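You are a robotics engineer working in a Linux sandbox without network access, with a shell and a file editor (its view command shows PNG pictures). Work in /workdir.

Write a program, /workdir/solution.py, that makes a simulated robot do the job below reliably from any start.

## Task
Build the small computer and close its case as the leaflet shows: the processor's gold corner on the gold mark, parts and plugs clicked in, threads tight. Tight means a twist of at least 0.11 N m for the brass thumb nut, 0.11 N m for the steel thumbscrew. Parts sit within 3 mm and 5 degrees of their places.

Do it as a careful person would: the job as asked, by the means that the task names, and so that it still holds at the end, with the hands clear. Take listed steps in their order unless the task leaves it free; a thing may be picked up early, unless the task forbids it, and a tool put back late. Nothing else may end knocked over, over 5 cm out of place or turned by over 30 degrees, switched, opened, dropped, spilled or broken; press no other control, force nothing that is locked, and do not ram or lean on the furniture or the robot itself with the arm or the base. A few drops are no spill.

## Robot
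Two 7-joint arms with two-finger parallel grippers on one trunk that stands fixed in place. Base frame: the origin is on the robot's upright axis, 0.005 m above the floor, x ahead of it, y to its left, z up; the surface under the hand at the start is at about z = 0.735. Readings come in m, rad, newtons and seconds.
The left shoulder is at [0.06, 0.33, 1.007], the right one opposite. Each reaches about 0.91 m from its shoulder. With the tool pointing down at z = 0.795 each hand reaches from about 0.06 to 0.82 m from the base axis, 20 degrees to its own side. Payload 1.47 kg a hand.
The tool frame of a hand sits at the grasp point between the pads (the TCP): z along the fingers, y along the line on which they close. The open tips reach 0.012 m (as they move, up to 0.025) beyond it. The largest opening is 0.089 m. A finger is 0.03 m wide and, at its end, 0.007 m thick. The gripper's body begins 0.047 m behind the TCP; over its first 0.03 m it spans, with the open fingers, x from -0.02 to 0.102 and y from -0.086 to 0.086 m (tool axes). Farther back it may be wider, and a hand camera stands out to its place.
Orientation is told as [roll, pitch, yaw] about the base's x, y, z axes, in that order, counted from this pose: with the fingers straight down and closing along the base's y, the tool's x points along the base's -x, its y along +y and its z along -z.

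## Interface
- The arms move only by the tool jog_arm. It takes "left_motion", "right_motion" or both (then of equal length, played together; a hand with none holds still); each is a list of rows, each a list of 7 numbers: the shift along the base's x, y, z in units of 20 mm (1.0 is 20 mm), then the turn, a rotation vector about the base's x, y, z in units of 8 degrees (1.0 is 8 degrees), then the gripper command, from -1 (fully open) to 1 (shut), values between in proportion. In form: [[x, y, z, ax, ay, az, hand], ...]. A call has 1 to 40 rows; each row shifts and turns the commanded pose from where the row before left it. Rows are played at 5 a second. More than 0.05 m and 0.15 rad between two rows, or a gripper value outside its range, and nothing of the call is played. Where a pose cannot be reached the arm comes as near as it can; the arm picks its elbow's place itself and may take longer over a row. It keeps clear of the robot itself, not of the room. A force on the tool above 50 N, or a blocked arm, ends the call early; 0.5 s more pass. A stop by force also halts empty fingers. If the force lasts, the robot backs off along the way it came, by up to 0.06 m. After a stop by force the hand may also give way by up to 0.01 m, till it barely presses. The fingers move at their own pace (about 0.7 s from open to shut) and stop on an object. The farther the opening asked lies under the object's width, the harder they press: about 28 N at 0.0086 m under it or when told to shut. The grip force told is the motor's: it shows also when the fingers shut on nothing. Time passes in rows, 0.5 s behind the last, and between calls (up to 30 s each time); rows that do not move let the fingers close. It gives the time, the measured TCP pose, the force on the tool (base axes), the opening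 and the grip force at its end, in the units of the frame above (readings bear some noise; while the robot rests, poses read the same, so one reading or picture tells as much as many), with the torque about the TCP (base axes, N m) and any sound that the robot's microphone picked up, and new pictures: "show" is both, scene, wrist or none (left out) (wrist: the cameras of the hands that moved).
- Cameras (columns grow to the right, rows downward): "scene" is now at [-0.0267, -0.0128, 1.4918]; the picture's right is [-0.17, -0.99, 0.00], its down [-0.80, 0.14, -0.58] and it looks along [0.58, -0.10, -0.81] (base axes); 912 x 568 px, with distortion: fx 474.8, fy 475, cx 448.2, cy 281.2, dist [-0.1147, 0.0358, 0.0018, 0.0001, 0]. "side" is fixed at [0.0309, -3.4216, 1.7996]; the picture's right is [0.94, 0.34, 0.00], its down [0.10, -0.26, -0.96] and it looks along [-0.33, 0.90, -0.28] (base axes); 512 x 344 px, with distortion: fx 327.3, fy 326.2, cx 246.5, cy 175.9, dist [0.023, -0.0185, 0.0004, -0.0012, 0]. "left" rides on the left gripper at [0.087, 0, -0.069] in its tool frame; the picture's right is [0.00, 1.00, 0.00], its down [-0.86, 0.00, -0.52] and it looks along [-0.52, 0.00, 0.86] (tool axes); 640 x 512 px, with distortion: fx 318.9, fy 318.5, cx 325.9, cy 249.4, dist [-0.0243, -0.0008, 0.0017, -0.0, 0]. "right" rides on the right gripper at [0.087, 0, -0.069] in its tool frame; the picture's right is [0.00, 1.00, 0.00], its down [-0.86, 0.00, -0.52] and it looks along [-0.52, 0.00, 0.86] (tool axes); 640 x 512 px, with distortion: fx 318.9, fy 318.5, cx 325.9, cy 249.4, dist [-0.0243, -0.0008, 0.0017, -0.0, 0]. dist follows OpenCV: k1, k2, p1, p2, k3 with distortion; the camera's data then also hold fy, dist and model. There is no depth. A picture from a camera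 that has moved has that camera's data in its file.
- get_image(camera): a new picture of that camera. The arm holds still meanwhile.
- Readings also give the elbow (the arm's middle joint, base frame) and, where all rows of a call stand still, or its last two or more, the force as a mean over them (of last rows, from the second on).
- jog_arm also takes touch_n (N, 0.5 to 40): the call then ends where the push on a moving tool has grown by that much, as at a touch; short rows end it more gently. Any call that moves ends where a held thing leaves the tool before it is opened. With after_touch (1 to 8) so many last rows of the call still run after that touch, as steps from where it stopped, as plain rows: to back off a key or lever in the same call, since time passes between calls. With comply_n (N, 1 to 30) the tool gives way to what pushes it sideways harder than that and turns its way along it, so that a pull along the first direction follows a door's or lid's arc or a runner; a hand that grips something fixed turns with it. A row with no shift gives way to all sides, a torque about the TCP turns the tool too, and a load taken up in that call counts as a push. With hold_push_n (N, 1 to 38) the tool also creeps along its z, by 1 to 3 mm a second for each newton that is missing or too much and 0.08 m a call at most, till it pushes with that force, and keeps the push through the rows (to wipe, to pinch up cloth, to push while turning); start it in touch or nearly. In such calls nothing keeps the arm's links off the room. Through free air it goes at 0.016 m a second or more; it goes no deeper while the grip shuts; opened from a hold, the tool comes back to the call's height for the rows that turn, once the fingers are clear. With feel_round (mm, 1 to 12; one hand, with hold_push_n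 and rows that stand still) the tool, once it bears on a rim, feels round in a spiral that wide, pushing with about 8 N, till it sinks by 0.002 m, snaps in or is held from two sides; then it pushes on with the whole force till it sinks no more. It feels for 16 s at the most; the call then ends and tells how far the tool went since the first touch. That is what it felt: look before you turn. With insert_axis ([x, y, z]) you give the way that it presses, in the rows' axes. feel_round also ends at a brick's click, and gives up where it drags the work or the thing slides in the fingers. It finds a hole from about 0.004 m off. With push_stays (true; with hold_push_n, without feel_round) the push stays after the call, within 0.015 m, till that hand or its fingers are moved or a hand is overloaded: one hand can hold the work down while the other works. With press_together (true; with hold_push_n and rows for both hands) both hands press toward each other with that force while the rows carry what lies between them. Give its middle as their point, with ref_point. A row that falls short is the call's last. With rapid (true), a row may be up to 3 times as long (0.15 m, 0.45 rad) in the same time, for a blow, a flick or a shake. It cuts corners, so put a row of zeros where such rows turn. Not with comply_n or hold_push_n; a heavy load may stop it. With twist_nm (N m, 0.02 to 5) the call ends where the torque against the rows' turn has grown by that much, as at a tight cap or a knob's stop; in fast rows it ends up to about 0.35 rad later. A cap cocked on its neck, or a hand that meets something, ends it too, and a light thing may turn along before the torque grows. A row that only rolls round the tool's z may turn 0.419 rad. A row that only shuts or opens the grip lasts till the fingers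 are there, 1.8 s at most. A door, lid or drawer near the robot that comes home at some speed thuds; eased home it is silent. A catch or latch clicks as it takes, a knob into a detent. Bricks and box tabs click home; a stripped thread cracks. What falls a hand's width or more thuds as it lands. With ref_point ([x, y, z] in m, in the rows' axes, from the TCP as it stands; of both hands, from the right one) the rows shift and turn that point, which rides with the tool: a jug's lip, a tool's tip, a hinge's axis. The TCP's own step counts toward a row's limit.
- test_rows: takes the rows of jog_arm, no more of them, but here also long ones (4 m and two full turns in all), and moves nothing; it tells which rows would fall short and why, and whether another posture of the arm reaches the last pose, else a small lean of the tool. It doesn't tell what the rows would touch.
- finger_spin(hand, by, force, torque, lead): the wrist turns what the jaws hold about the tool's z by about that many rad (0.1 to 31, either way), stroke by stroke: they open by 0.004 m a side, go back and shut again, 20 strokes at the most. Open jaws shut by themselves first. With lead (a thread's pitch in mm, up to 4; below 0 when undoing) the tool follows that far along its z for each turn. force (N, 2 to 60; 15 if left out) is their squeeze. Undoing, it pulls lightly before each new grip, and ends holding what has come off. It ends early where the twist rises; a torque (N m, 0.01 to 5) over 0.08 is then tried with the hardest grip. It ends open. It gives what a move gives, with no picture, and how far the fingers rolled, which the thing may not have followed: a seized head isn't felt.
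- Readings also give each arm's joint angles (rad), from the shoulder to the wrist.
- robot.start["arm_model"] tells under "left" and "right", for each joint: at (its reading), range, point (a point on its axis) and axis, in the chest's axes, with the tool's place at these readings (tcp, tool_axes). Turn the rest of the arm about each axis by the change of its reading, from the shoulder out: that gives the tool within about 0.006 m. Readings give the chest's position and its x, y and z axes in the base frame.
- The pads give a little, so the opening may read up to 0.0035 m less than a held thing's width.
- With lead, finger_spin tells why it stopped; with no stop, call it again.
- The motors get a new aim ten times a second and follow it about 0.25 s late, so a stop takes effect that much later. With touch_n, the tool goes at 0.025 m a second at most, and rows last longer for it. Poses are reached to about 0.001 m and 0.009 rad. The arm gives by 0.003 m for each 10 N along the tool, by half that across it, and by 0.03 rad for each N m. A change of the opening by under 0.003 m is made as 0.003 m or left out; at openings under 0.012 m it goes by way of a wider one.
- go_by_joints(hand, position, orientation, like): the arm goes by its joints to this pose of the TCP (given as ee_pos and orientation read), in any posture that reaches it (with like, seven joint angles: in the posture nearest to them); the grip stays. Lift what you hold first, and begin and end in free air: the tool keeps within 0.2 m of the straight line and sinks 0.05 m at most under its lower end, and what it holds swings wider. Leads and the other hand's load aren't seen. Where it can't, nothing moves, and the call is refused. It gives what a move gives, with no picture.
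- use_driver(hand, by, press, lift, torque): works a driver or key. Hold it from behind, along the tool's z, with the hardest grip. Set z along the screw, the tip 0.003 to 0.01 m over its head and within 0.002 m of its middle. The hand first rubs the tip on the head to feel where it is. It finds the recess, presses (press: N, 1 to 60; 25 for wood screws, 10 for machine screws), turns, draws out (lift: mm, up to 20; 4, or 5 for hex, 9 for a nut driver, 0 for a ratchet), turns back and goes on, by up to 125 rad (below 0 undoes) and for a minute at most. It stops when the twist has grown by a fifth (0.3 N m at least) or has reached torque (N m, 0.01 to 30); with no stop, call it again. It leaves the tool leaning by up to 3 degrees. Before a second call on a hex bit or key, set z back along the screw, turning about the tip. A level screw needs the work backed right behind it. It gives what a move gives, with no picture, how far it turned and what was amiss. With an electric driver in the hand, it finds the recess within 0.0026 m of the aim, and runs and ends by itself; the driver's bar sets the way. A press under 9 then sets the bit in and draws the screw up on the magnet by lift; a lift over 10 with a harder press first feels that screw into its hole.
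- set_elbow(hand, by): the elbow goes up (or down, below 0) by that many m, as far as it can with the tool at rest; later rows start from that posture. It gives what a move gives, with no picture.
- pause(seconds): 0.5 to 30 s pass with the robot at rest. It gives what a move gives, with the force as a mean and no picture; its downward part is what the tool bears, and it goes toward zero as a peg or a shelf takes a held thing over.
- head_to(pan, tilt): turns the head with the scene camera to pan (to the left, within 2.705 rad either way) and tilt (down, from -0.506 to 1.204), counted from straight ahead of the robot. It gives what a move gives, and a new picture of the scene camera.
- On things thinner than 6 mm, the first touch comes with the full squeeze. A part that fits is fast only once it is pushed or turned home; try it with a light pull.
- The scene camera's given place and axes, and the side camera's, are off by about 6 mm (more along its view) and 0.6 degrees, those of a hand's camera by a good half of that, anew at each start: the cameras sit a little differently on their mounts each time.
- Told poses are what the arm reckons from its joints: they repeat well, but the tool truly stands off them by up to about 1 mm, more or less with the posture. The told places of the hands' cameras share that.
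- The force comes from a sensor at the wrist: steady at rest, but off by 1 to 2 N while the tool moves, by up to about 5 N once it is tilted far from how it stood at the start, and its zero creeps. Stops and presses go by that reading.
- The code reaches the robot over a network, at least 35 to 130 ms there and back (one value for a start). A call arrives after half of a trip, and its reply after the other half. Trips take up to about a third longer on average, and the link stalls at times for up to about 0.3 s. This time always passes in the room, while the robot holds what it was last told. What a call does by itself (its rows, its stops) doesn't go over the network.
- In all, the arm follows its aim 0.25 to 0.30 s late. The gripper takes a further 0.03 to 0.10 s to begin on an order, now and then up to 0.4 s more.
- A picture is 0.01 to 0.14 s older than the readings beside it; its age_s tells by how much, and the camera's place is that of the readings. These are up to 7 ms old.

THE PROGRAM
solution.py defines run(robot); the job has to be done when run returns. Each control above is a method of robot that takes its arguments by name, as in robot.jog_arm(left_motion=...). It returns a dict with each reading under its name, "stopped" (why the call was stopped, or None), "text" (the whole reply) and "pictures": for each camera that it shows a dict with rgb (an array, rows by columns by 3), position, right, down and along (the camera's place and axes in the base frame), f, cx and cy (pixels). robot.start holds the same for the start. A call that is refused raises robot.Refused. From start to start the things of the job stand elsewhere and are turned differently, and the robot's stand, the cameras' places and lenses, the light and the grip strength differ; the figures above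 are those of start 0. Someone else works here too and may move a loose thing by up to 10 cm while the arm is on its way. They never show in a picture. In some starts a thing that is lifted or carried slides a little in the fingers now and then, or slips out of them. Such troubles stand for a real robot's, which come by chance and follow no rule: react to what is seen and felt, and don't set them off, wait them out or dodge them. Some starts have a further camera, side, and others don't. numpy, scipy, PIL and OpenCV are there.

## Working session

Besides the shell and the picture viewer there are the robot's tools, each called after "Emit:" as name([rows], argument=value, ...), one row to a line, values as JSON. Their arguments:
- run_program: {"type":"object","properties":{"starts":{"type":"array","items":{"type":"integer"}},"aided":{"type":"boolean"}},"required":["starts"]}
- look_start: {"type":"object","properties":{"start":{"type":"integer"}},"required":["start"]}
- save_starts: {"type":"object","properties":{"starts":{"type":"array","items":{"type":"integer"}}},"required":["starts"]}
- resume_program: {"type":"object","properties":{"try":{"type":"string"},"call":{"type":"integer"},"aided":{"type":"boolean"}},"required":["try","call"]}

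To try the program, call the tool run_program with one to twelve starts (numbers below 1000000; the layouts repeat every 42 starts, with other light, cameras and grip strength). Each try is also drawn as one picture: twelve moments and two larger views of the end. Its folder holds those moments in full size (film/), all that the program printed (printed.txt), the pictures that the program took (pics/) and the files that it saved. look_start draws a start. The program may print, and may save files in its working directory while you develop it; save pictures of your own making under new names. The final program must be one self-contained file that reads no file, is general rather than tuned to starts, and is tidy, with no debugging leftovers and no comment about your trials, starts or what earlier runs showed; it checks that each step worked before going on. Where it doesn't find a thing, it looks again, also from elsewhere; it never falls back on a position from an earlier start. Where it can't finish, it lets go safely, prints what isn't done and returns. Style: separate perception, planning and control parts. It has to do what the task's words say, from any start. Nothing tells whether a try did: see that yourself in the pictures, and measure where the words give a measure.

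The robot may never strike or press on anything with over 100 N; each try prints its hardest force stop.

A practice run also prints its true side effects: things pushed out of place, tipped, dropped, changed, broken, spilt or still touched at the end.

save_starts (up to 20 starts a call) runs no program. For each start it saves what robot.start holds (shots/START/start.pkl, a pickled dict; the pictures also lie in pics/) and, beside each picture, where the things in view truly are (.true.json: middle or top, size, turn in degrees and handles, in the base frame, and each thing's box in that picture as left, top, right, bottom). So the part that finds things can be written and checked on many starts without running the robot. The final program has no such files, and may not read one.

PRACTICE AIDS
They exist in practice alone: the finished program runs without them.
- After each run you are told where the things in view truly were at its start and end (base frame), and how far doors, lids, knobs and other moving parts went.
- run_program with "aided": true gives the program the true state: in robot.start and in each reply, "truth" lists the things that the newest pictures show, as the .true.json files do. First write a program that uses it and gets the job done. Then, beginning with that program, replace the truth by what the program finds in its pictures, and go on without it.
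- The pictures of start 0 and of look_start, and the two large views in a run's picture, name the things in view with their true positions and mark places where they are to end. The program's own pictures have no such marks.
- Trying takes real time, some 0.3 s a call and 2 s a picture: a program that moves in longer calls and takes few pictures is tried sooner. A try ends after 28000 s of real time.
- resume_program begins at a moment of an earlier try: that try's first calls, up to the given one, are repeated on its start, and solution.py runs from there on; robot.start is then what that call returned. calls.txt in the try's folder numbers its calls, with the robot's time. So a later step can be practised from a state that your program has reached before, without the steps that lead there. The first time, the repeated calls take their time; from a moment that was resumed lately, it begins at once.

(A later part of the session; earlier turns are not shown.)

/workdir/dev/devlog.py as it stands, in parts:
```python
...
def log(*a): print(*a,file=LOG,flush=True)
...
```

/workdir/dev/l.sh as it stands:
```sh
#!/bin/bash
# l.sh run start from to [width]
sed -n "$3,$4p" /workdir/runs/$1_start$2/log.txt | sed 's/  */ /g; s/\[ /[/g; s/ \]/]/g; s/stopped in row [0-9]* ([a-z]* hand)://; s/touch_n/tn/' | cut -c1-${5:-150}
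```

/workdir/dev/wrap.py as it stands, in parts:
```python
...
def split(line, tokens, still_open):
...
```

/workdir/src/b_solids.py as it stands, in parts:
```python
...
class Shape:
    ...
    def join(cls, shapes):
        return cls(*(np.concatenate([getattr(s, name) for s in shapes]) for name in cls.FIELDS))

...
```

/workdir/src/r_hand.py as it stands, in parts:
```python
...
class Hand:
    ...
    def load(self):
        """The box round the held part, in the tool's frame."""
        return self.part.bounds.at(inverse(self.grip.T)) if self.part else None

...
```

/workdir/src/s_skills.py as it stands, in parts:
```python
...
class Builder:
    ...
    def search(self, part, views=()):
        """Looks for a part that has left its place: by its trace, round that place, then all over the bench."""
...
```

View /workdir/runs/036_start147/film.png

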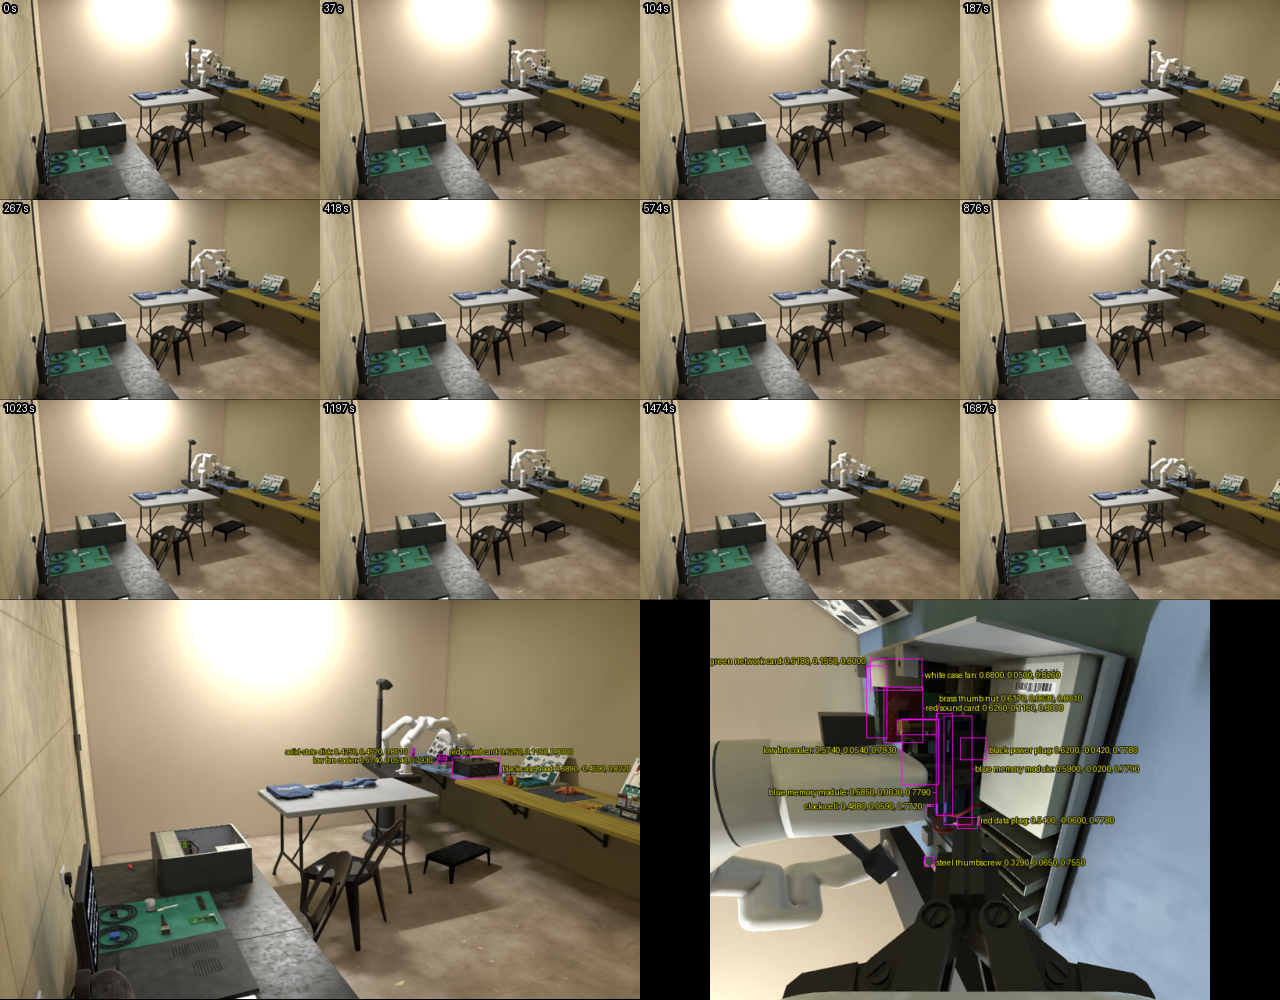

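```bash
cd /workdir; ls runs/036_start147/ | grep "power" | tr '\n' ' '; ls runs/036_start147/film; cat dev/views.py; dev/l.sh 036 147 1137 1173 170
```

```text
f_865_power-plug.pkl f_887_power-plug.pkl f_892_power-plug.pkl f_901_power-plug.pkl f_913_power-plug.pkl v_865_right_power-plug.pkl v_877_right_power-plug.pkl v_879_right_power-plug.pkl v_881_right_power-plug.pkl v_883_right_power-plug.pkl v_887_right_power-plug.pkl v_892_right_power-plug.pkl v_900_left_power-plug.pkl v_901_right_power-plug.pkl v_912_left_power-plug.pkl v_913_right_power-plug.pkl v_918_left_power-plug.pkl v_919_right_power-plug.pkl 00_0s.png
01_37s.png
02_104s.png
03_187s.png
04_267s.png
05_418s.png
06_574s.png
07_876s.png
08_1023s.png
09_1197s.png
10_1474s.png
11_1687s.png
# views.py run n1 n2 ... [cols=] [w=]: saved views, upright
exec(open('/workdir/dev/lab.py').read())
o=dict(cols=3,w=420); o.update({a.split('=')[0]:int(a.split('=')[1]) for a in sys.argv if '=' in a}); ims=[]
for a in sys.argv[1:]:
    if 'start' in a: run=a
    elif '=' not in a:
        for f in sorted(glob.glob(f'runs/{run}/v_{int(a):03d}_*' if a.isdigit() else f'runs/{run}/v_*{a}*')):
            v=load_view(f); im=upright(v,cv2.resize(gam(v.rgb[:,:,::-1]),None,fx=o['w']/640,fy=o['w']/640,interpolation=cv2.INTER_AREA)); cv2.putText(im,v.name[:9],(3,14),0,.5,(0,255,255)); ims.append(im)
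mont(ims,o['cols'],1)
PART power plug cpu 138
 pick right 5 cost 1.22 width 17.4 open 35.3 [699.5 -372.7 898.6 180. -21.8 -64.6]
 #862 t=1534.7 R jog p [400.2 -429.9 1129.9] err [0.2 0.1 -0.1] F [-0.1 0. 0.9] w 34.8 
 #863 t=1537.7 L go_ p [400. 339.8 1130.2] err [-0. -0.2 0.2] F [-0.2 -0.8 -0.1] w 17.6 q [-0. -0.44 -0.02 2. -0.01 1.58 -0.02]
 #864 t=1540.3 R go_ p [691. -354. 949.3] err [0.2 0.3 -0.3] F [0. 0.1 0.7] w 34.8 q [0.23 0.46 -0.2 1.55 -0.32 1.01 1.34]
 follow hood near 0.93 far 0.93 c 0.80 n 1146 moved [-0.34 -0.29 0.14 0.01 0.05 -0.02]
 #866 t=1542.2 R jog {'tn': 8} p [694. -361.4 930.7] err [0.3 -0.1 -0.5] F [-0.1 0.1 0.9] w 34.8 
 #867 t=1544.8 R jog {'tn': 6} p [698.9 -373.3 898.4] err [-0.4 -0.3 -0.3] F [-0.3 0. 0.8] w 34.8 
 #868 t=1546.0 R jog p [699. -373.1 898.6] err [-0.3 -0.1 -0.1] F [-0.5 0.1 0.8] w 18.0 
 #869 t=1547.2 R jog {'tn': 14} p [699.2 -372.3 908.2] err [-0.1 0.7 -0.5] F [-0.1 0. -3.9] w 18.0 
 #870 t=1555.8 R jog p [641.8 -426.7 1038.5] err [-42.6 42.3 127.8] F [-0.2 0.5 -3.3] w 18.0 
 #871 t=1559.0 R jog p [683.8 -470.4 910.1] err [-0.6 -1.4 -0.6] F [-0.2 0.4 -3.4] w 18.0 
 #872 t=1561.7 R jog {'tn': 2.5} p [684.7 -470.2 898.5] err [0.3 -1.2 237.8] F [0. 0.6 -1.1] w 18.0  TOUCH 
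 #873 t=1562.7 R jog p [683.7 -470.1 899.] err [-1. 0.1 0.5] F [-0.2 0.4 1.1] w 31.2 
 #874 t=1565.7 R jog {'tn': 7} p [664. -474.6 949.3] err [-0.7 0. -0.2] F [-0.2 0.6 1.] w 31.2 
 pick right 6 cost 7.89 width 29.3 open 42.0 [704.9 -121. 817.8 -180. -0. -167.7]
 #875 t=1567.2 R jog p [664.1 -474.6 949.3] err [-0.6 0. -0.2] F [0. 0.5 1.] w 0.0 
 #876 t=1569.0 R go_ p [511.1 -284.8 1098.3] err [-0. 0.3 0.4] F [-0.1 0.5 1.1] w 0.0 q [0.01 -0.4 0.09 2.2 -0.01 0.94 0.1]
 #878 t=1570.8 R go_ p [646.5 -136.5 1097.6] err [0.4 0.1 -0.3] F [-0.3 0.3 1.1] w 0.0 q [0.25 0.19 0.13 1.57 -0.19 1.02 0.45]
 #880 t=1572.1 R go_ p [645.9 16.9 1097.1] err [-0.2 0.5 -0.8] F [-0.1 0.8 0.8] w 0.0 q [0.65 0.48 -0.07 1.15 -0.2 1.18 0.64]
 #882 t=1573.4 R go_ p [511. 165.4 1098.2] err [-0.1 0.5 0.3] F [0.2 0.5 1.3] w 0.0 q [0.89 0.52 0.08 1.06 -0.38 1.34 1.01]
 anchor 0.72 930 [-0.54 0.65 -0.64 0.03 0.1 0.06] 0.72 836 [-0.44 -0.13 0.44 -0.09 0.1 -0.06] 0.73 890 [-0.37 -0.17 0.16 -0.09 0.03 -0.02] 0.73 1222 [-0.12 0.16 0.64 -0.0
 #884 t=1575.1 R jog p [511. 165. 1098.2] err [-0.1 0.1 0.3] F [0.1 0.3 1.1] w 41.6 
 #885 t=1580.2 R go_ p [705.6 -121.2 922.5] err [0.7 -0.2 -0.3] F [0. -0.3 0.9] w 41.6 q [0.04 0.9 0.56 0.93 -0.43 1.41 -2.87]
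 #886 t=1583.0 R jog {'tn': 8} p [704.7 -120.9 872.1] err [-0.3 0.1 -0.7] F [0. -0.1 1.] w 41.6 
 follow power plug near 0.56 far 0.56 c 0.85 n 228 moved [0.01 0.71 -0.14 -0. 0.01 -0.12]
 #888 t=1584.5 R jog {'tn': 8} p [705.2 -120.6 852.3] err [0.2 -0.3 -0.3] F [0. 0.1 0.8] w 41.6 
 #889 t=1587.2 R jog {'tn': 6} p [704.8 -120.8 817.2] err [-0.2 -0.4 -0.4] F [-0.2 0.3 0.7] w 41.6 
 #890 t=1588.4 R jog p [704.8 -120.8 817.2] err [-0.2 -0.4 -0.4] F [-0.1 0. 0.8] w 30.0 
 #891 t=1589.6 R jog {'tn': 14} p [704.8 -120.8 827.] err [-0.2 -0.4 -0.6] F [0. 0.1 -0.6] w 30.0 
 follow power plug near 0.65 far 0.67 c 0.88 n 358 moved [-0.08 -0.08 -0.23 0.2 2.59 -0.04]
 hand over 0 cost 5.19 + 1.60 [661.5 -100.4 833. 144.8 1.9 -169.1] [621.4 -76. 830.2 -125. -0. -167.7]
 #893 t=1592.6 R jog {'tn': 8} p [662.9 -101.4 832.5] err [1.4 -1. -0.5] F [2.5 -2.5 -3.2] w 30.0 
 #894 t=1594.4 L jog p [400. 340.3 1130.1] err [-0. 0.3 0.1] F [-0.3 -0.5 -0.2] w 28.4 
 #895 t=1596.9 L go_ p [536.6 177.4 919.1] err [0.3 -0.4 -0.6] F [-0.4 -0.1 -0.4] w 28.4 q [-0.41 0.18 0.7 2.03 0.03 0.96 -1.37]
 #896 t=1599.2 L go_ p [585.4 2. 989.] err [0.1 -0. 0.5] F [-0.6 -0.1 -0.4] w 28.4 q [-0.82 0.81 1.42 2.06 0.04 0.34 -2.69]
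 #897 t=1600.1 L go_ p [585. 2. 908.6] err [-0.3 -0. 0.] F [-0.7 -0.1 -0.1] w 28.4 q [-0.74 0.95 1.28 2.1 -0.03 0.2 -2.77]
```

```bash
cd /workdir; grep -n "def mont" -A8 dev/lab.py | cut -c1-200; OMP_NUM_THREADS=1 python3 dev/views.py 036_start147 887 892 900 901 912 913 918 919 cols=3 w=600
```

```text
(no output)
```

```bash
cd /workdir; grep -n "mont" dev/lab.py dev/*.py | head -3 | cut -c1-300; ls -t /tmp/*.png /tmp/*.jpg dev/*.png 2>/dev/null | head -3
```

```text
dev/lab.py:5:from tools import mont
dev/fits.py:20:    mont(ims,o['cols'],1)
dev/lab.py:5:from tools import mont
/tmp/m.png
/tmp/m0.png
/tmp/m1.png
```

View /tmp/m.png

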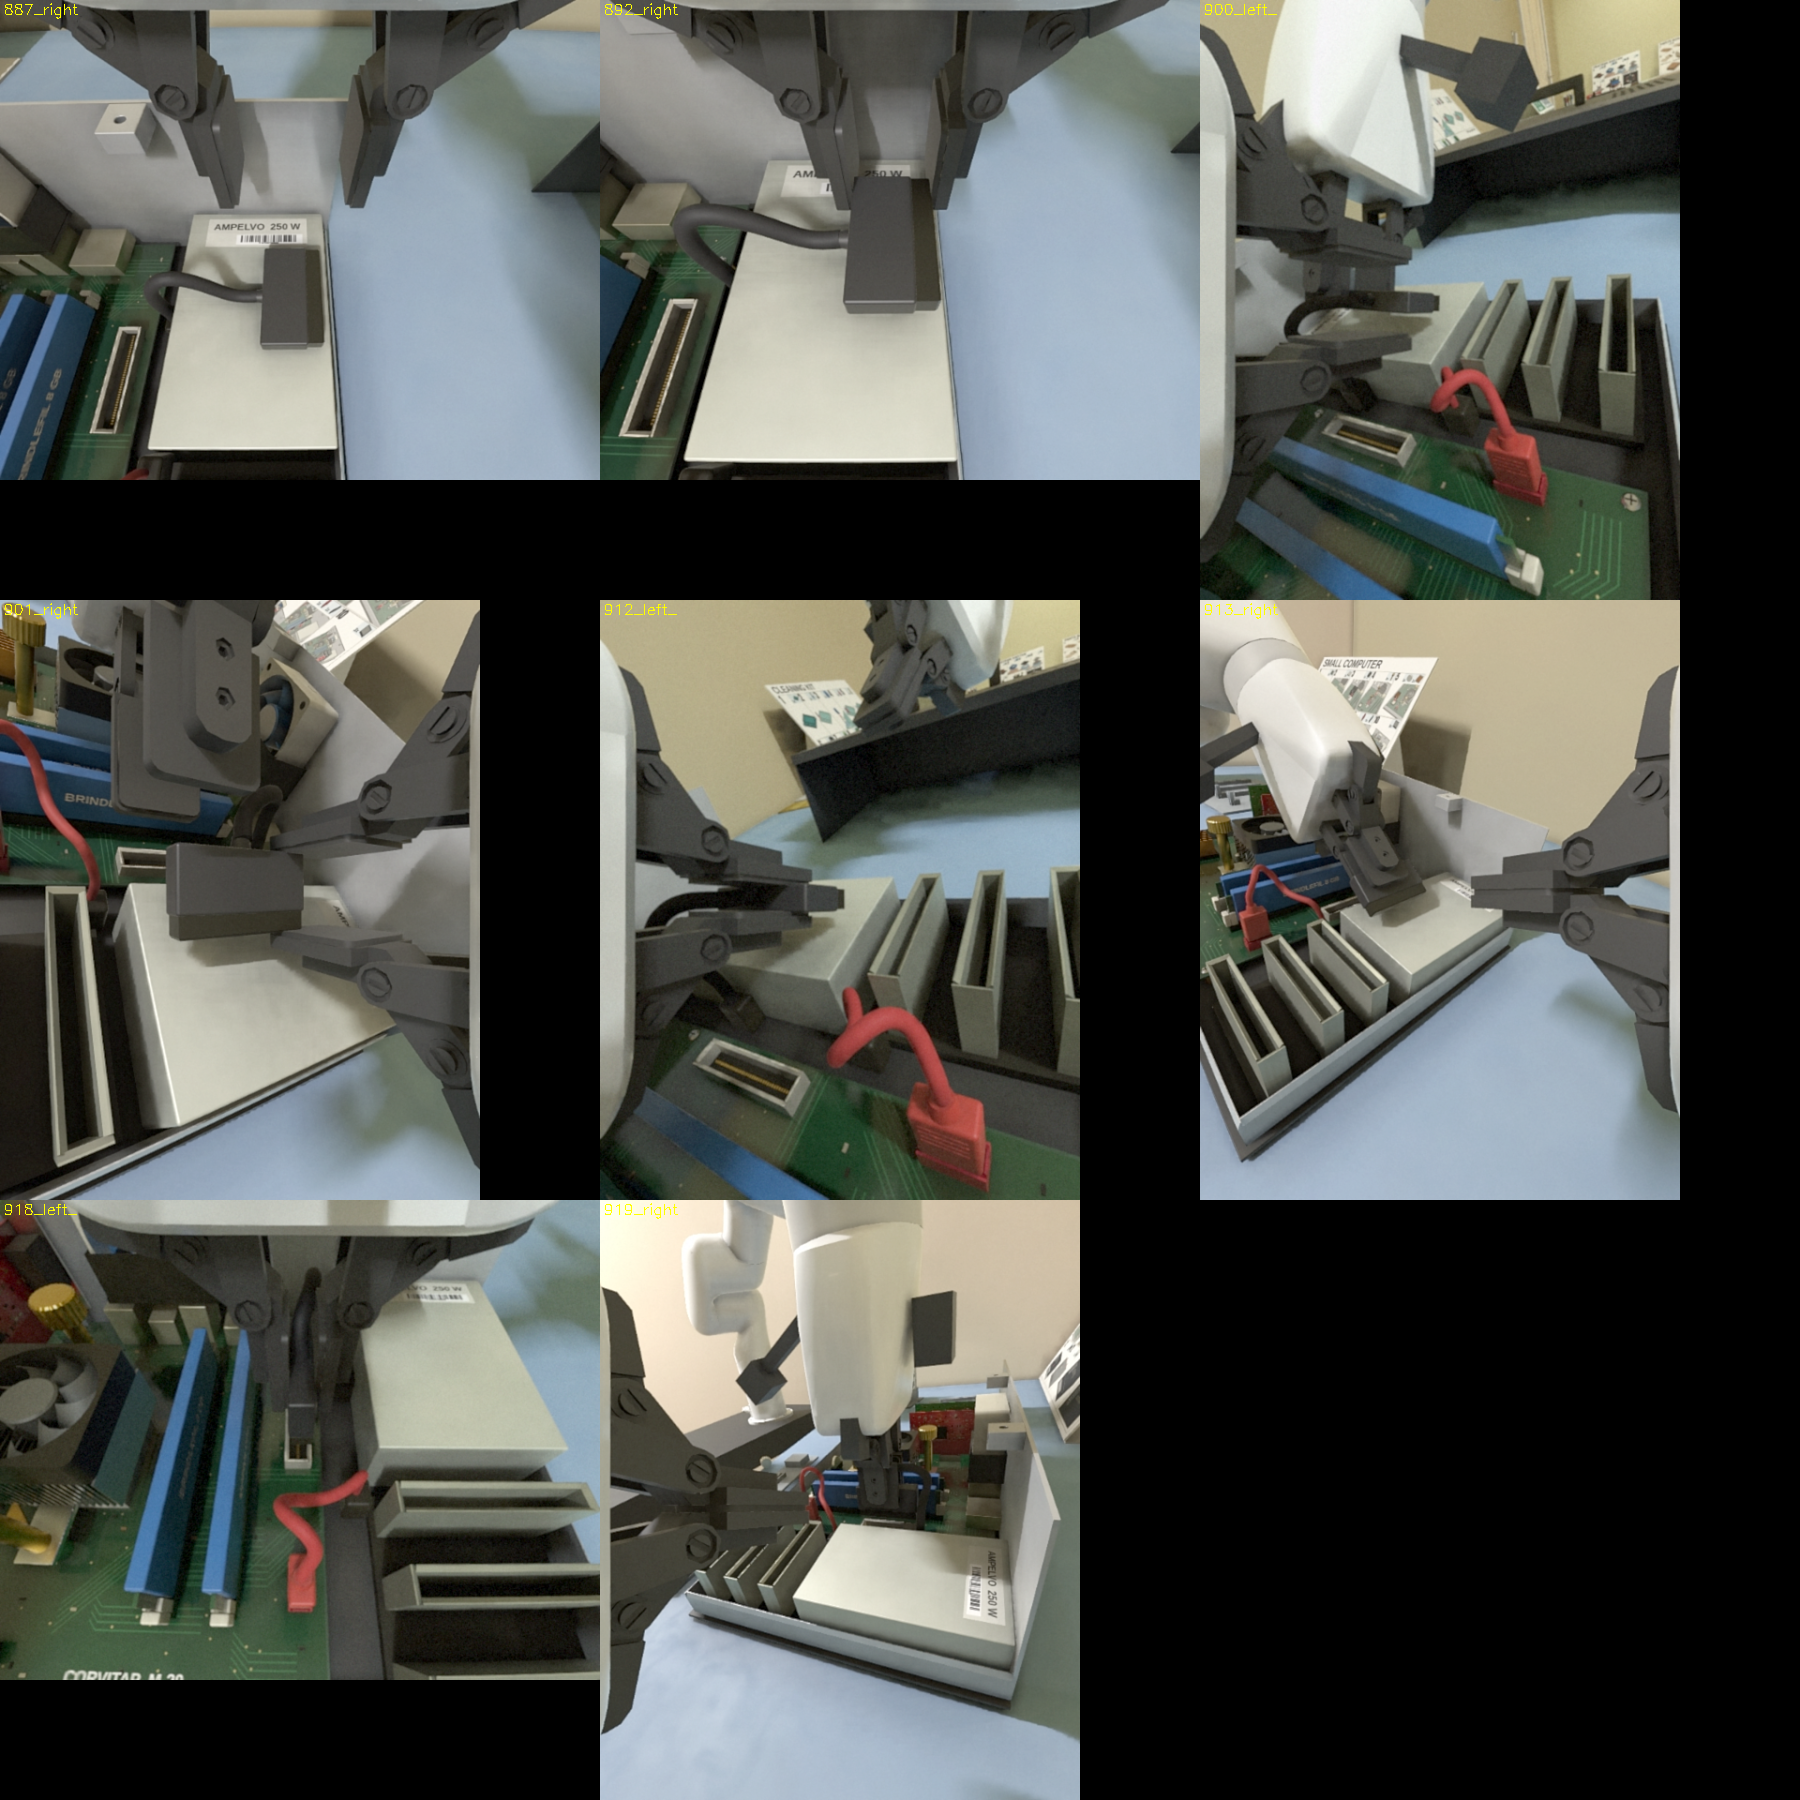

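```bash
cd /workdir; cat > dev/withdraws.py <<'E'
import re,glob
for f in sorted(glob.glob('/workdir/runs/03[1356]*/log.txt')):
    L=open(f).read().split('\n'); part=''; out=[]
    for i,l in enumerate(L):
        if l.startswith('PART'): part=l[5:l.index('cpu')]
        if 'plug' in part and l.startswith('  FELT'):
            j=next((k for k in range(i,len(L)) if 'anchor' in L[k] or L[k].startswith('FAILED')),len(L))
            seg=L[i:j]; ups=[s for s in seg if "'touch_n': 4" in s]; sl=[s for s in seg if "'touch_n': 7" in s]
            k=max(k for k in range(i) if 'over seat' in L[k]); F=re.search(r'F \[(.*?)\]',L[k+1]).group(1)
            out.append('%s F[%s] tries %d first slide %s'%(part[:5],' '.join(F.split()),len(ups),'STOP' if sl and 'TOUCH' in sl[0] else 'ok'))
    print(f.split('/')[3],' | '.join(out))
E
python3 dev/withdraws.py
```

```text
031_start100 data  F[0.9 0.5 -0.4] tries 1 first slide ok | power F[-0.2 -2.9 -1.5] tries 1 first slide ok
031_start101 data  F[0.2 -0.8 0.6] tries 1 first slide ok | power F[-0.7 -2.8 -2.7] tries 1 first slide ok
031_start102 data  F[0.1 0. 0.1] tries 1 first slide ok | power F[-0.9 -3.2 0.4] tries 1 first slide ok
031_start103 data  F[-1.2 -0.6 -0.4] tries 1 first slide ok | power F[-1.4 -3.6 -0.7] tries 1 first slide ok
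031_start104 data  F[-0.7 -0.9 1.6] tries 1 first slide ok | power F[-0.7 -3.9 2.1] tries 3 first slide STOP
031_start105 data  F[-0.4 0.2 -1.1] tries 1 first slide ok
031_start106 data  F[0.3 0.4 0.5] tries 1 first slide ok | power F[-0.8 -2.8 0.8] tries 2 first slide STOP
031_start107 data  F[-0.2 -0.2 0.3] tries 1 first slide ok | power F[0. -3. -1.2] tries 0 first slide ok | power F[0.8 -2.8 -1.7] tries 0 first slide ok | power F[1. -2.8 -1.6] tries 0 first slide ok | power F[1.1 -2.8 -1.8] tries 0 first slide ok | power F[1. -3. -1.8] tries 0 first slide ok | power F[2.6 -3.1 -3.3] tries 0 first slide ok
031_start108 data  F[-1.1 0.7 -1.] tries 1 first slide ok | power F[-0.8 -2. -2.] tries 1 first slide ok
031_start109 data  F[-0.7 0.1 -0.1] tries 1 first slide ok | power F[-2.2 -2. -0.3] tries 2 first slide STOP
031_start110 data  F[1.4 2.3 0.5] tries 1 first slide ok | power F[-0.2 -0.7 1.5] tries 3 first slide STOP
031_start111 data  F[-0.2 -0.4 -0.6] tries 1 first slide ok | power F[-1.6 -3.5 -0.2] tries 1 first slide STOP
033_start112 data  F[-1. -0.5 -0.5] tries 1 first slide ok | power F[-1.2 -3.6 -0.1] tries 3 first slide STOP
033_start113 
033_start114 data  F[0.6 0.4 -0.3] tries 1 first slide ok | power F[0.4 -2.5 0.2] tries 4 first slide STOP
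033_start115 data  F[-1. 0.1 -0.5] tries 1 first slide ok | power F[-1.6 -4.8 0.8] tries 4 first slide STOP
033_start126 data  F[-0.6 0.4 0.7] tries 1 first slide ok | power F[-2.1 -2.2 1.1] tries 4 first slide STOP
033_start127 data  F[-0.1 -1.6 0.] tries 1 first slide ok | power F[-1.1 -4.2 0.9] tries 2 first slide STOP
033_start128 data  F[0.4 0.4 0.] tries 1 first slide ok | power F[0.9 -2.5 -1.1] tries 1 first slide ok
033_start129 data  F[0. 0.7 -0.3] tries 1 first slide ok | power F[0.5 -2.6 -1.5] tries 1 first slide ok
033_start130 data  F[-1.2 -0.6 -0.2] tries 1 first slide ok | power F[1.5 -3.7 -0.3] tries 1 first slide ok
033_start131 data  F[0.7 0.7 0.8] tries 1 first slide ok | power F[0. -1.9 -0.2] tries 1 first slide ok
033_start132 data  F[0.3 -1.1 0.1] tries 1 first slide ok | power F[-1. -3.5 1.] tries 3 first slide STOP
033_start133 data  F[-0.6 0.5 -0.4] tries 1 first slide ok | power F[-0.5 -1.8 0.4] tries 3 first slide STOP
035_start134 data  F[-0.6 0.5 0.7] tries 1 first slide ok | power F[-1.1 -2.6 -1.4] tries 1 first slide ok
035_start135 data  F[0.1 -0.4 -1.1] tries 1 first slide ok | power F[0.5 -4. -1.7] tries 1 first slide ok
035_start136 data  F[-0.2 0.5 0.6] tries 1 first slide ok | power F[0.8 -2.7 -1.4] tries 1 first slide STOP
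035_start137 data  F[-1.2 -1. 0.7] tries 1 first slide ok | power F[-2. -2.9 0.8] tries 1 first slide ok
035_start138 data  F[-0.3 -0.8 -0.3] tries 1 first slide ok | power F[-1.6 -3. 0.9] tries 2 first slide STOP
035_start139 data  F[-1.4 1. -1.] tries 1 first slide ok | power F[0.8 -3.3 -1.1] tries 3 first slide ok
035_start140 data  F[-0.6 0. 0.] tries 1 first slide ok | power F[-2.1 -2.4 -1.4] tries 1 first slide ok
035_start141 data  F[-0.7 -0.5 -0.7] tries 1 first slide ok | power F[-0.7 -3.7 0.3] tries 3 first slide STOP
035_start142 data  F[-0.3 0.1 0.1] tries 1 first slide ok | power F[-1.1 -2.8 0.] tries 0 first slide ok | power F[-1.4 -2.4 -1.1] tries 1 first slide ok
035_start143 data  F[-0.3 0.2 0.8] tries 1 first slide ok | power F[-0.2 -2.1 -0.6] tries 1 first slide ok
035_start144 data  F[0.9 0.1 1.] tries 1 first slide ok | power F[0.1 -2.8 1.4] tries 2 first slide STOP
035_start145 
036_start146 data  F[0.9 0.4 1.1] tries 1 first slide ok | power F[0.3 -3.2 1.2] tries 2 first slide STOP
036_start147 data  F[-0.3 -0.3 -0.4] tries 1 first slide ok | power F[0. -3.5 0.8] tries 5 first slide STOP
036_start148 data  F[0.5 -0.5 -0.1] tries 1 first slide ok | power F[-0.8 -3.6 -0.1] tries 2 first slide STOP
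036_start149 data  F[0.3 -0.1 -0.5] tries 1 first slide ok | power F[1. -3.4 0.] tries 1 first slide ok
036_start150 data  F[-0.3 -0.2 0.2] tries 1 first slide ok | power F[0.1 -3.4 -1.7] tries 1 first slide ok
036_start151 data  F[-0.3 0.3 0.8] tries 1 first slide ok | power F[-0.8 -2.3 0.8] tries 1 first slide STOP
036_start152 data  F[-0.5 -1.3 0.2] tries 1 first slide ok | power F[-1.2 -3.6 1.1] tries 0 first slide ok | power F[-1.2 -3.4 0.2] tries 1 first slide ok
036_start153 
036_start154 data  F[-1. 0.6 0.3] tries 1 first slide ok | power F[-1.3 -3.2 0.6] tries 2 first slide STOP
036_start155 data  F[0.7 -0.6 -0.3] tries 1 first slide ok | power F[0.2 -3.8 -1.7] tries 2 first slide ok
036_start156 data  F[-0.1 0.3 0.6] tries 1 first slide ok | power F[-0.2 -3. 1.] tries 2 first slide STOP
036_start157 data  F[-0.2 -0.3 -0.8] tries 1 first slide ok | power F[-1.5 -3. -0.7] tries 3 first slide STOP
```

```bash
cd /workdir; cat > /tmp/w.py <<'E'
import re,glob,pickle,numpy as np,sys
for r in sys.argv[1:]:
    f='/workdir/runs/%s/log.txt'%r; C=pickle.load(open('/workdir/runs/%s/cal.pkl'%r,'rb'))[1][:3,:3]
    L=open(f).read().split('\n'); i=max(k for k,l in enumerate(L) if l.startswith('  FELT power'))
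    j=next((k for k in range(i,len(L)) if 'anchor' in L[k]),len(L)); seg=L[i:j]
    k=next(k for k,s in enumerate(seg) if "'touch_n': 7" in s); out=[]; p0=None
    for s in seg[k-1:]:
        m=re.search(r' p \[(.*?)\] err .* F \[(.*?)\] w ([\d.]+)',s)
        if not m: continue
        p,F=(np.array(m.group(n).split(),float)@C for n in (1,2)); p0=p if p0 is None else p0
        out.append('%s(%d %d %d|%.0f %.0f %.0f)%s'%('U' if "': 4" in s else '',*(p-p0).round(),*F,'!' if 'TOUCH' in s else ''))
    s=max(k for k in range(i) if L[k].startswith('  seat'))
    print(r,' '.join(L[s].split()[4:5]+L[s].replace(']','').split()[-2:-1]),' '.join(out))
E
python3 /tmp/w.py 031_start104 031_start106 031_start110 033_start112 033_start114 033_start115 033_start126 033_start132 033_start133 035_start139 035_start141 036_start147 036_start157 036_start155 036_start146 036_start150 036_start149
```

```text
031_start104 16.8 0. (0 0 0|-1 -2 2) (-2 1 0|1 -2 0)! U(-2 1 1|2 -3 -1)! (-2 1 1|3 -4 0) (-5 1 0|3 -3 -1)! U(-4 1 1|2 -4 -1)! (-4 1 1|3 -4 -0) (-10 1 1|-1 -1 2)! U(-9 2 91|-0 -1 1)
031_start106 16.8 0.1 (0 0 0|-0 -1 1) (-3 1 1|4 -3 -1)! U(-3 1 1|4 -3 -2)! (-3 1 1|4 -3 -2) (-7 1 0|1 -1 -0)! U(-8 1 90|0 0 0)
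031_start110 16.8 0.1 (0 0 0|-0 1 1) (-3 0 1|1 1 -0)! U(-3 0 1|3 1 -2)! (-3 0 1|2 0 -2) (-6 0 1|3 1 -1)! U(-6 0 2|3 1 -2)! (-6 0 2|3 1 -2) (-33 -6 5|3 5 0) U(-34 -7 95|1 3 0)
033_start112 16.8 -0.1 (0 0 0|-2 -1 -2) (-3 0 1|2 -2 -2)! U(-3 0 1|1 -2 -3)! (-3 0 1|2 -3 -3) (-5 0 1|3 -3 -2)! U(-4 1 1|3 -3 -4)! (-5 0 1|3 -3 -3) (-9 -1 1|-1 -1 -1)! U(-10 0 91|-1 -1 -1)
033_start114 16.8 -0. (0 0 0|0 -1 -0) (-3 1 0|2 -1 -1)! U(-3 1 1|3 -2 -2)! (-3 1 1|3 -3 -2) (-6 1 0|3 -2 -1)! U(-6 1 0|3 -3 -3)! (-6 1 0|3 -3 -2) (-35 -4 3|3 1 -1) U(-36 -4 26|0 1 1)! (-37 -5 17|-1 2 2)! (-19 -3 15|-0 2 2)! U(-20 -2 101|1 1 -0)
033_start115 16.8 0. (0 0 0|0 -5 1) (-4 0 0|-1 -4 -0)! U(-4 0 1|0 -4 -2)! (-4 0 1|0 -4 -2) (-7 0 0|2 -5 -3)! U(-7 0 1|0 -4 -1)! (-7 0 1|1 -4 -1) (-34 -6 4|2 0 -0) U(-35 -7 24|0 -1 -2)! (-34 -6 3|0 0 4) (-6 -4 3|-1 -3 0)! U(-6 -3 93|-1 -2 0)
033_start126 16.8 0.1 (0 0 0|-1 -1 2) (-7 1 0|-4 0 2)! U(-5 1 14|-3 -1 4)! (-5 1 1|-2 -2 5) (-34 2 0|1 -1 1) U(-35 2 1|-1 -1 2)! (-35 2 -1|-1 -1 1) (-35 -4 1|-1 3 -0) U(-35 -5 24|-1 1 2)! (-36 -4 12|-3 2 4)! (-18 -6 11|-1 2 3)! U(-17 -6 100|-1 1 1)
033_start132 16.8 0.1 (0 0 0|-0 -3 2) (-2 0 1|1 -3 0)! U(-2 0 1|1 -4 -0)! (-2 0 1|3 -5 -2) (-4 1 1|3 -5 -2)! U(-4 1 1|4 -5 -2)! (-4 1 1|4 -5 -2) (-8 0 1|0 -3 -1)! U(-8 1 92|-0 -1 1)
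033_start133 16.8 0. (0 0 0|-1 1 -0) (-3 0 1|1 -0 -1)! U(-4 0 1|2 -1 -2)! (-3 0 1|1 -1 -1) (-6 1 1|1 -0 -2)! U(-7 1 2|-0 -1 0)! (-7 1 1|-1 -1 2) (-34 -4 2|1 1 -1) U(-35 -5 93|0 1 -1)
035_start139 16.8 22. (0 0 0|-2 -1 1) (-20 1 2|2 -4 -0) U(-21 1 7|-0 -3 0)! (-20 1 1|-1 -3 2) (-31 1 3|3 -4 -0) U(-33 1 6|0 -2 -0)! (-33 1 2|0 -3 3) (-34 -5 3|2 0 1) U(-34 -5 93|-0 -0 0)
035_start141 16.8 -0.2 (0 0 0|-1 -1 -0) (-3 1 1|2 -2 -1)! U(-3 2 0|1 -3 -1)! (-3 2 0|1 -3 -1) (-5 1 0|4 -4 -3)! U(-5 2 0|3 -4 -3)! (-5 1 0|4 -4 -2) (-10 1 1|-1 -1 -0)! U(-10 1 92|-1 -0 -0)
036_start147 16.8 -0. (0 0 0|-1 -3 1) (-2 1 0|1 -4 -1)! U(-2 1 0|1 -4 -2)! (-2 1 0|3 -5 -2) (-3 1 1|3 -5 -2)! U(-2 1 1|1 -4 -2)! (-2 1 1|3 -4 -1) (-4 1 0|3 -5 -2)! U(-3 1 1|2 -5 -1)! (-3 1 1|3 -5 -1) (8 -1 3|-2 -1 -0) U(9 -2 6|0 -1 1)! (8 -1 -2|-1 -1 -1) (-6 0 -1|3 -2 -2)! U(-6 0 -1|2 -2 -3)! (-7 0 -1|3 -2 -3)
036_start157 16.8 -0.3 (0 0 0|-1 -2 -0) (-3 0 1|3 -3 -3)! U(-3 0 0|2 -3 -2)! (-4 0 1|4 -4 -3) (-5 0 1|4 -4 -3)! U(-5 1 1|4 -4 -4)! (-5 0 1|4 -4 -4) (-10 -1 1|-1 -0 -1)! U(-11 -1 92|-0 -1 -1)
036_start155 16.8 -22. (0 0 0|-2 -1 -1) (-21 1 2|1 -3 -1) U(-20 1 11|-0 -1 8)! (-20 0 9|-0 -0 -1)! (-35 0 3|0 -0 -1) U(-35 0 93|0 -0 -1)
036_start146 16.8 -0.1 (0 0 0|-0 -0 1) (-2 1 1|4 -2 -1)! U(-2 1 1|4 -2 -1)! (-3 1 1|4 -2 -1) (-7 1 1|1 -1 1)! U(-6 2 91|1 0 1)
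036_start150 16.8 -21.8 (0 0 0|-2 -1 0) (-20 1 1|2 -4 -1) U(-21 2 92|-1 -0 -0)
036_start149 16.8 21.9 (0 0 0|-1 -2 2) (-20 0 2|2 -2 1) U(-19 0 93|1 -0 1)
```

```bash
cd /workdir; python3 - <<'E'
import cv2,numpy as np
a=cv2.imread('runs/036_start147/film/11_1687s.png'); print(a.shape)
E
ls runs/036_start147/pics | tail -3; tail -22 runs/036_start147/calls.txt | cut -c1-120; cat src/c0_gripper.py
```

```text
(400, 640, 3)
977_left.png
978_right.json
978_right.png
933 1661.7 s jog_arm
934 1663.1 s jog_arm
935 1664.5 s jog_arm
936 1665.9 s jog_arm
937 1667.3 s jog_arm
938 1669.0 s jog_arm
939 1670.0 s jog_arm
940 1671.2 s jog_arm
941 1672.3 s jog_arm
942 1673.3 s jog_arm
943 1674.5 s jog_arm
944 1675.5 s jog_arm
945 1676.5 s jog_arm
946 1677.8 s jog_arm
947 1678.8 s jog_arm
948 1679.8 s jog_arm
949 1681.2 s jog_arm
950 1682.3 s jog_arm
951 1683.5 s jog_arm
952 1685.2 s jog_arm
953 1686.3 s jog_arm
954 1687.3 s jog_arm
BLACK, DARK, GREY, STEEL, WHITE = (22, 22, 22), (48, 48, 50), (135, 138, 148), (150, 150, 145), (215, 212, 200)
BOARD_GREEN, CARD_GREEN, RED, BLUE = (25, 70, 38), (30, 100, 50), (175, 35, 32), (45, 90, 175)
BRASS, ORANGE, BENCH_BLUE, ZINC = (175, 130, 45), (180, 100, 40), (125, 170, 205), (105, 108, 105)
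NICKEL, COPPER = (150, 142, 125), (105, 60, 20)

WIDEST = 0.0888  # opening of a gripper
CAMERA_ON_TOOL = facing((-0.517, 0, 0.856), Y, (0.087, 0, -0.069))


def strut(a, b, thickness, width):
    """A link of the gripper between two points (y, z) in mm."""
    a, b = np.array(a), np.array(b)
    link = box(width, np.linalg.norm(b - a) + 0.8 * thickness, thickness, DARK, sharp=False)
    return moved(shift_mm(0, *(a + b) / 2) @ turn(X * np.arctan2(*(b - a)[::-1])), link)


def tip_reach(opening):
    """How far the finger tips stand beyond the TCP: they swing on links 55 mm long."""
    return np.sqrt(0.055 ** 2 - (opening / 2 - 0.009) ** 2) - 0.0299


@functools.lru_cache(200)
def gripper_shape(opening):
    """The hand in its tool frame; the two pads come first."""
    h, t = opening / 2 / MM, tip_reach(opening) / MM
    pivot, knuckle, elbow = (h + 9.5, t - 45), (h + 26, t - 60), (48 + h - h * h / 170, -42 - 0.2 * h - h * h / 125)
    finger = (box(31, (h, h + 6.8), (t - 39, t), DARK, sharp=False)
              + box(17, (h + 6, h + 13), (t - 42, t - 6), DARK, sharp=False)
              + strut(pivot, knuckle, 14, 17) + strut(knuckle, elbow, 12, 14) + strut(pivot, (20, -76), 13, 27))
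    body = (box((-24, 31), 102, (-77, -48), WHITE, sharp=False) + box(98, 106, (-150, -77), WHITE, sharp=False)
            + rod(0, 0, (-250, -150), 90, WHITE, sharp=False))
    camera = box(29, 30, 29, DARK, sharp=False) + box((-70, 0), 14, 14, DARK, sharp=False)
    fingers = [solid for pair in zip(finger, moved(turn(Z * np.pi), finger)) for solid in pair]
    return Shape.of(fingers, body, moved(shift_mm(94, 0, -82) @ turn(Y * -31 * DEG), camera))
```

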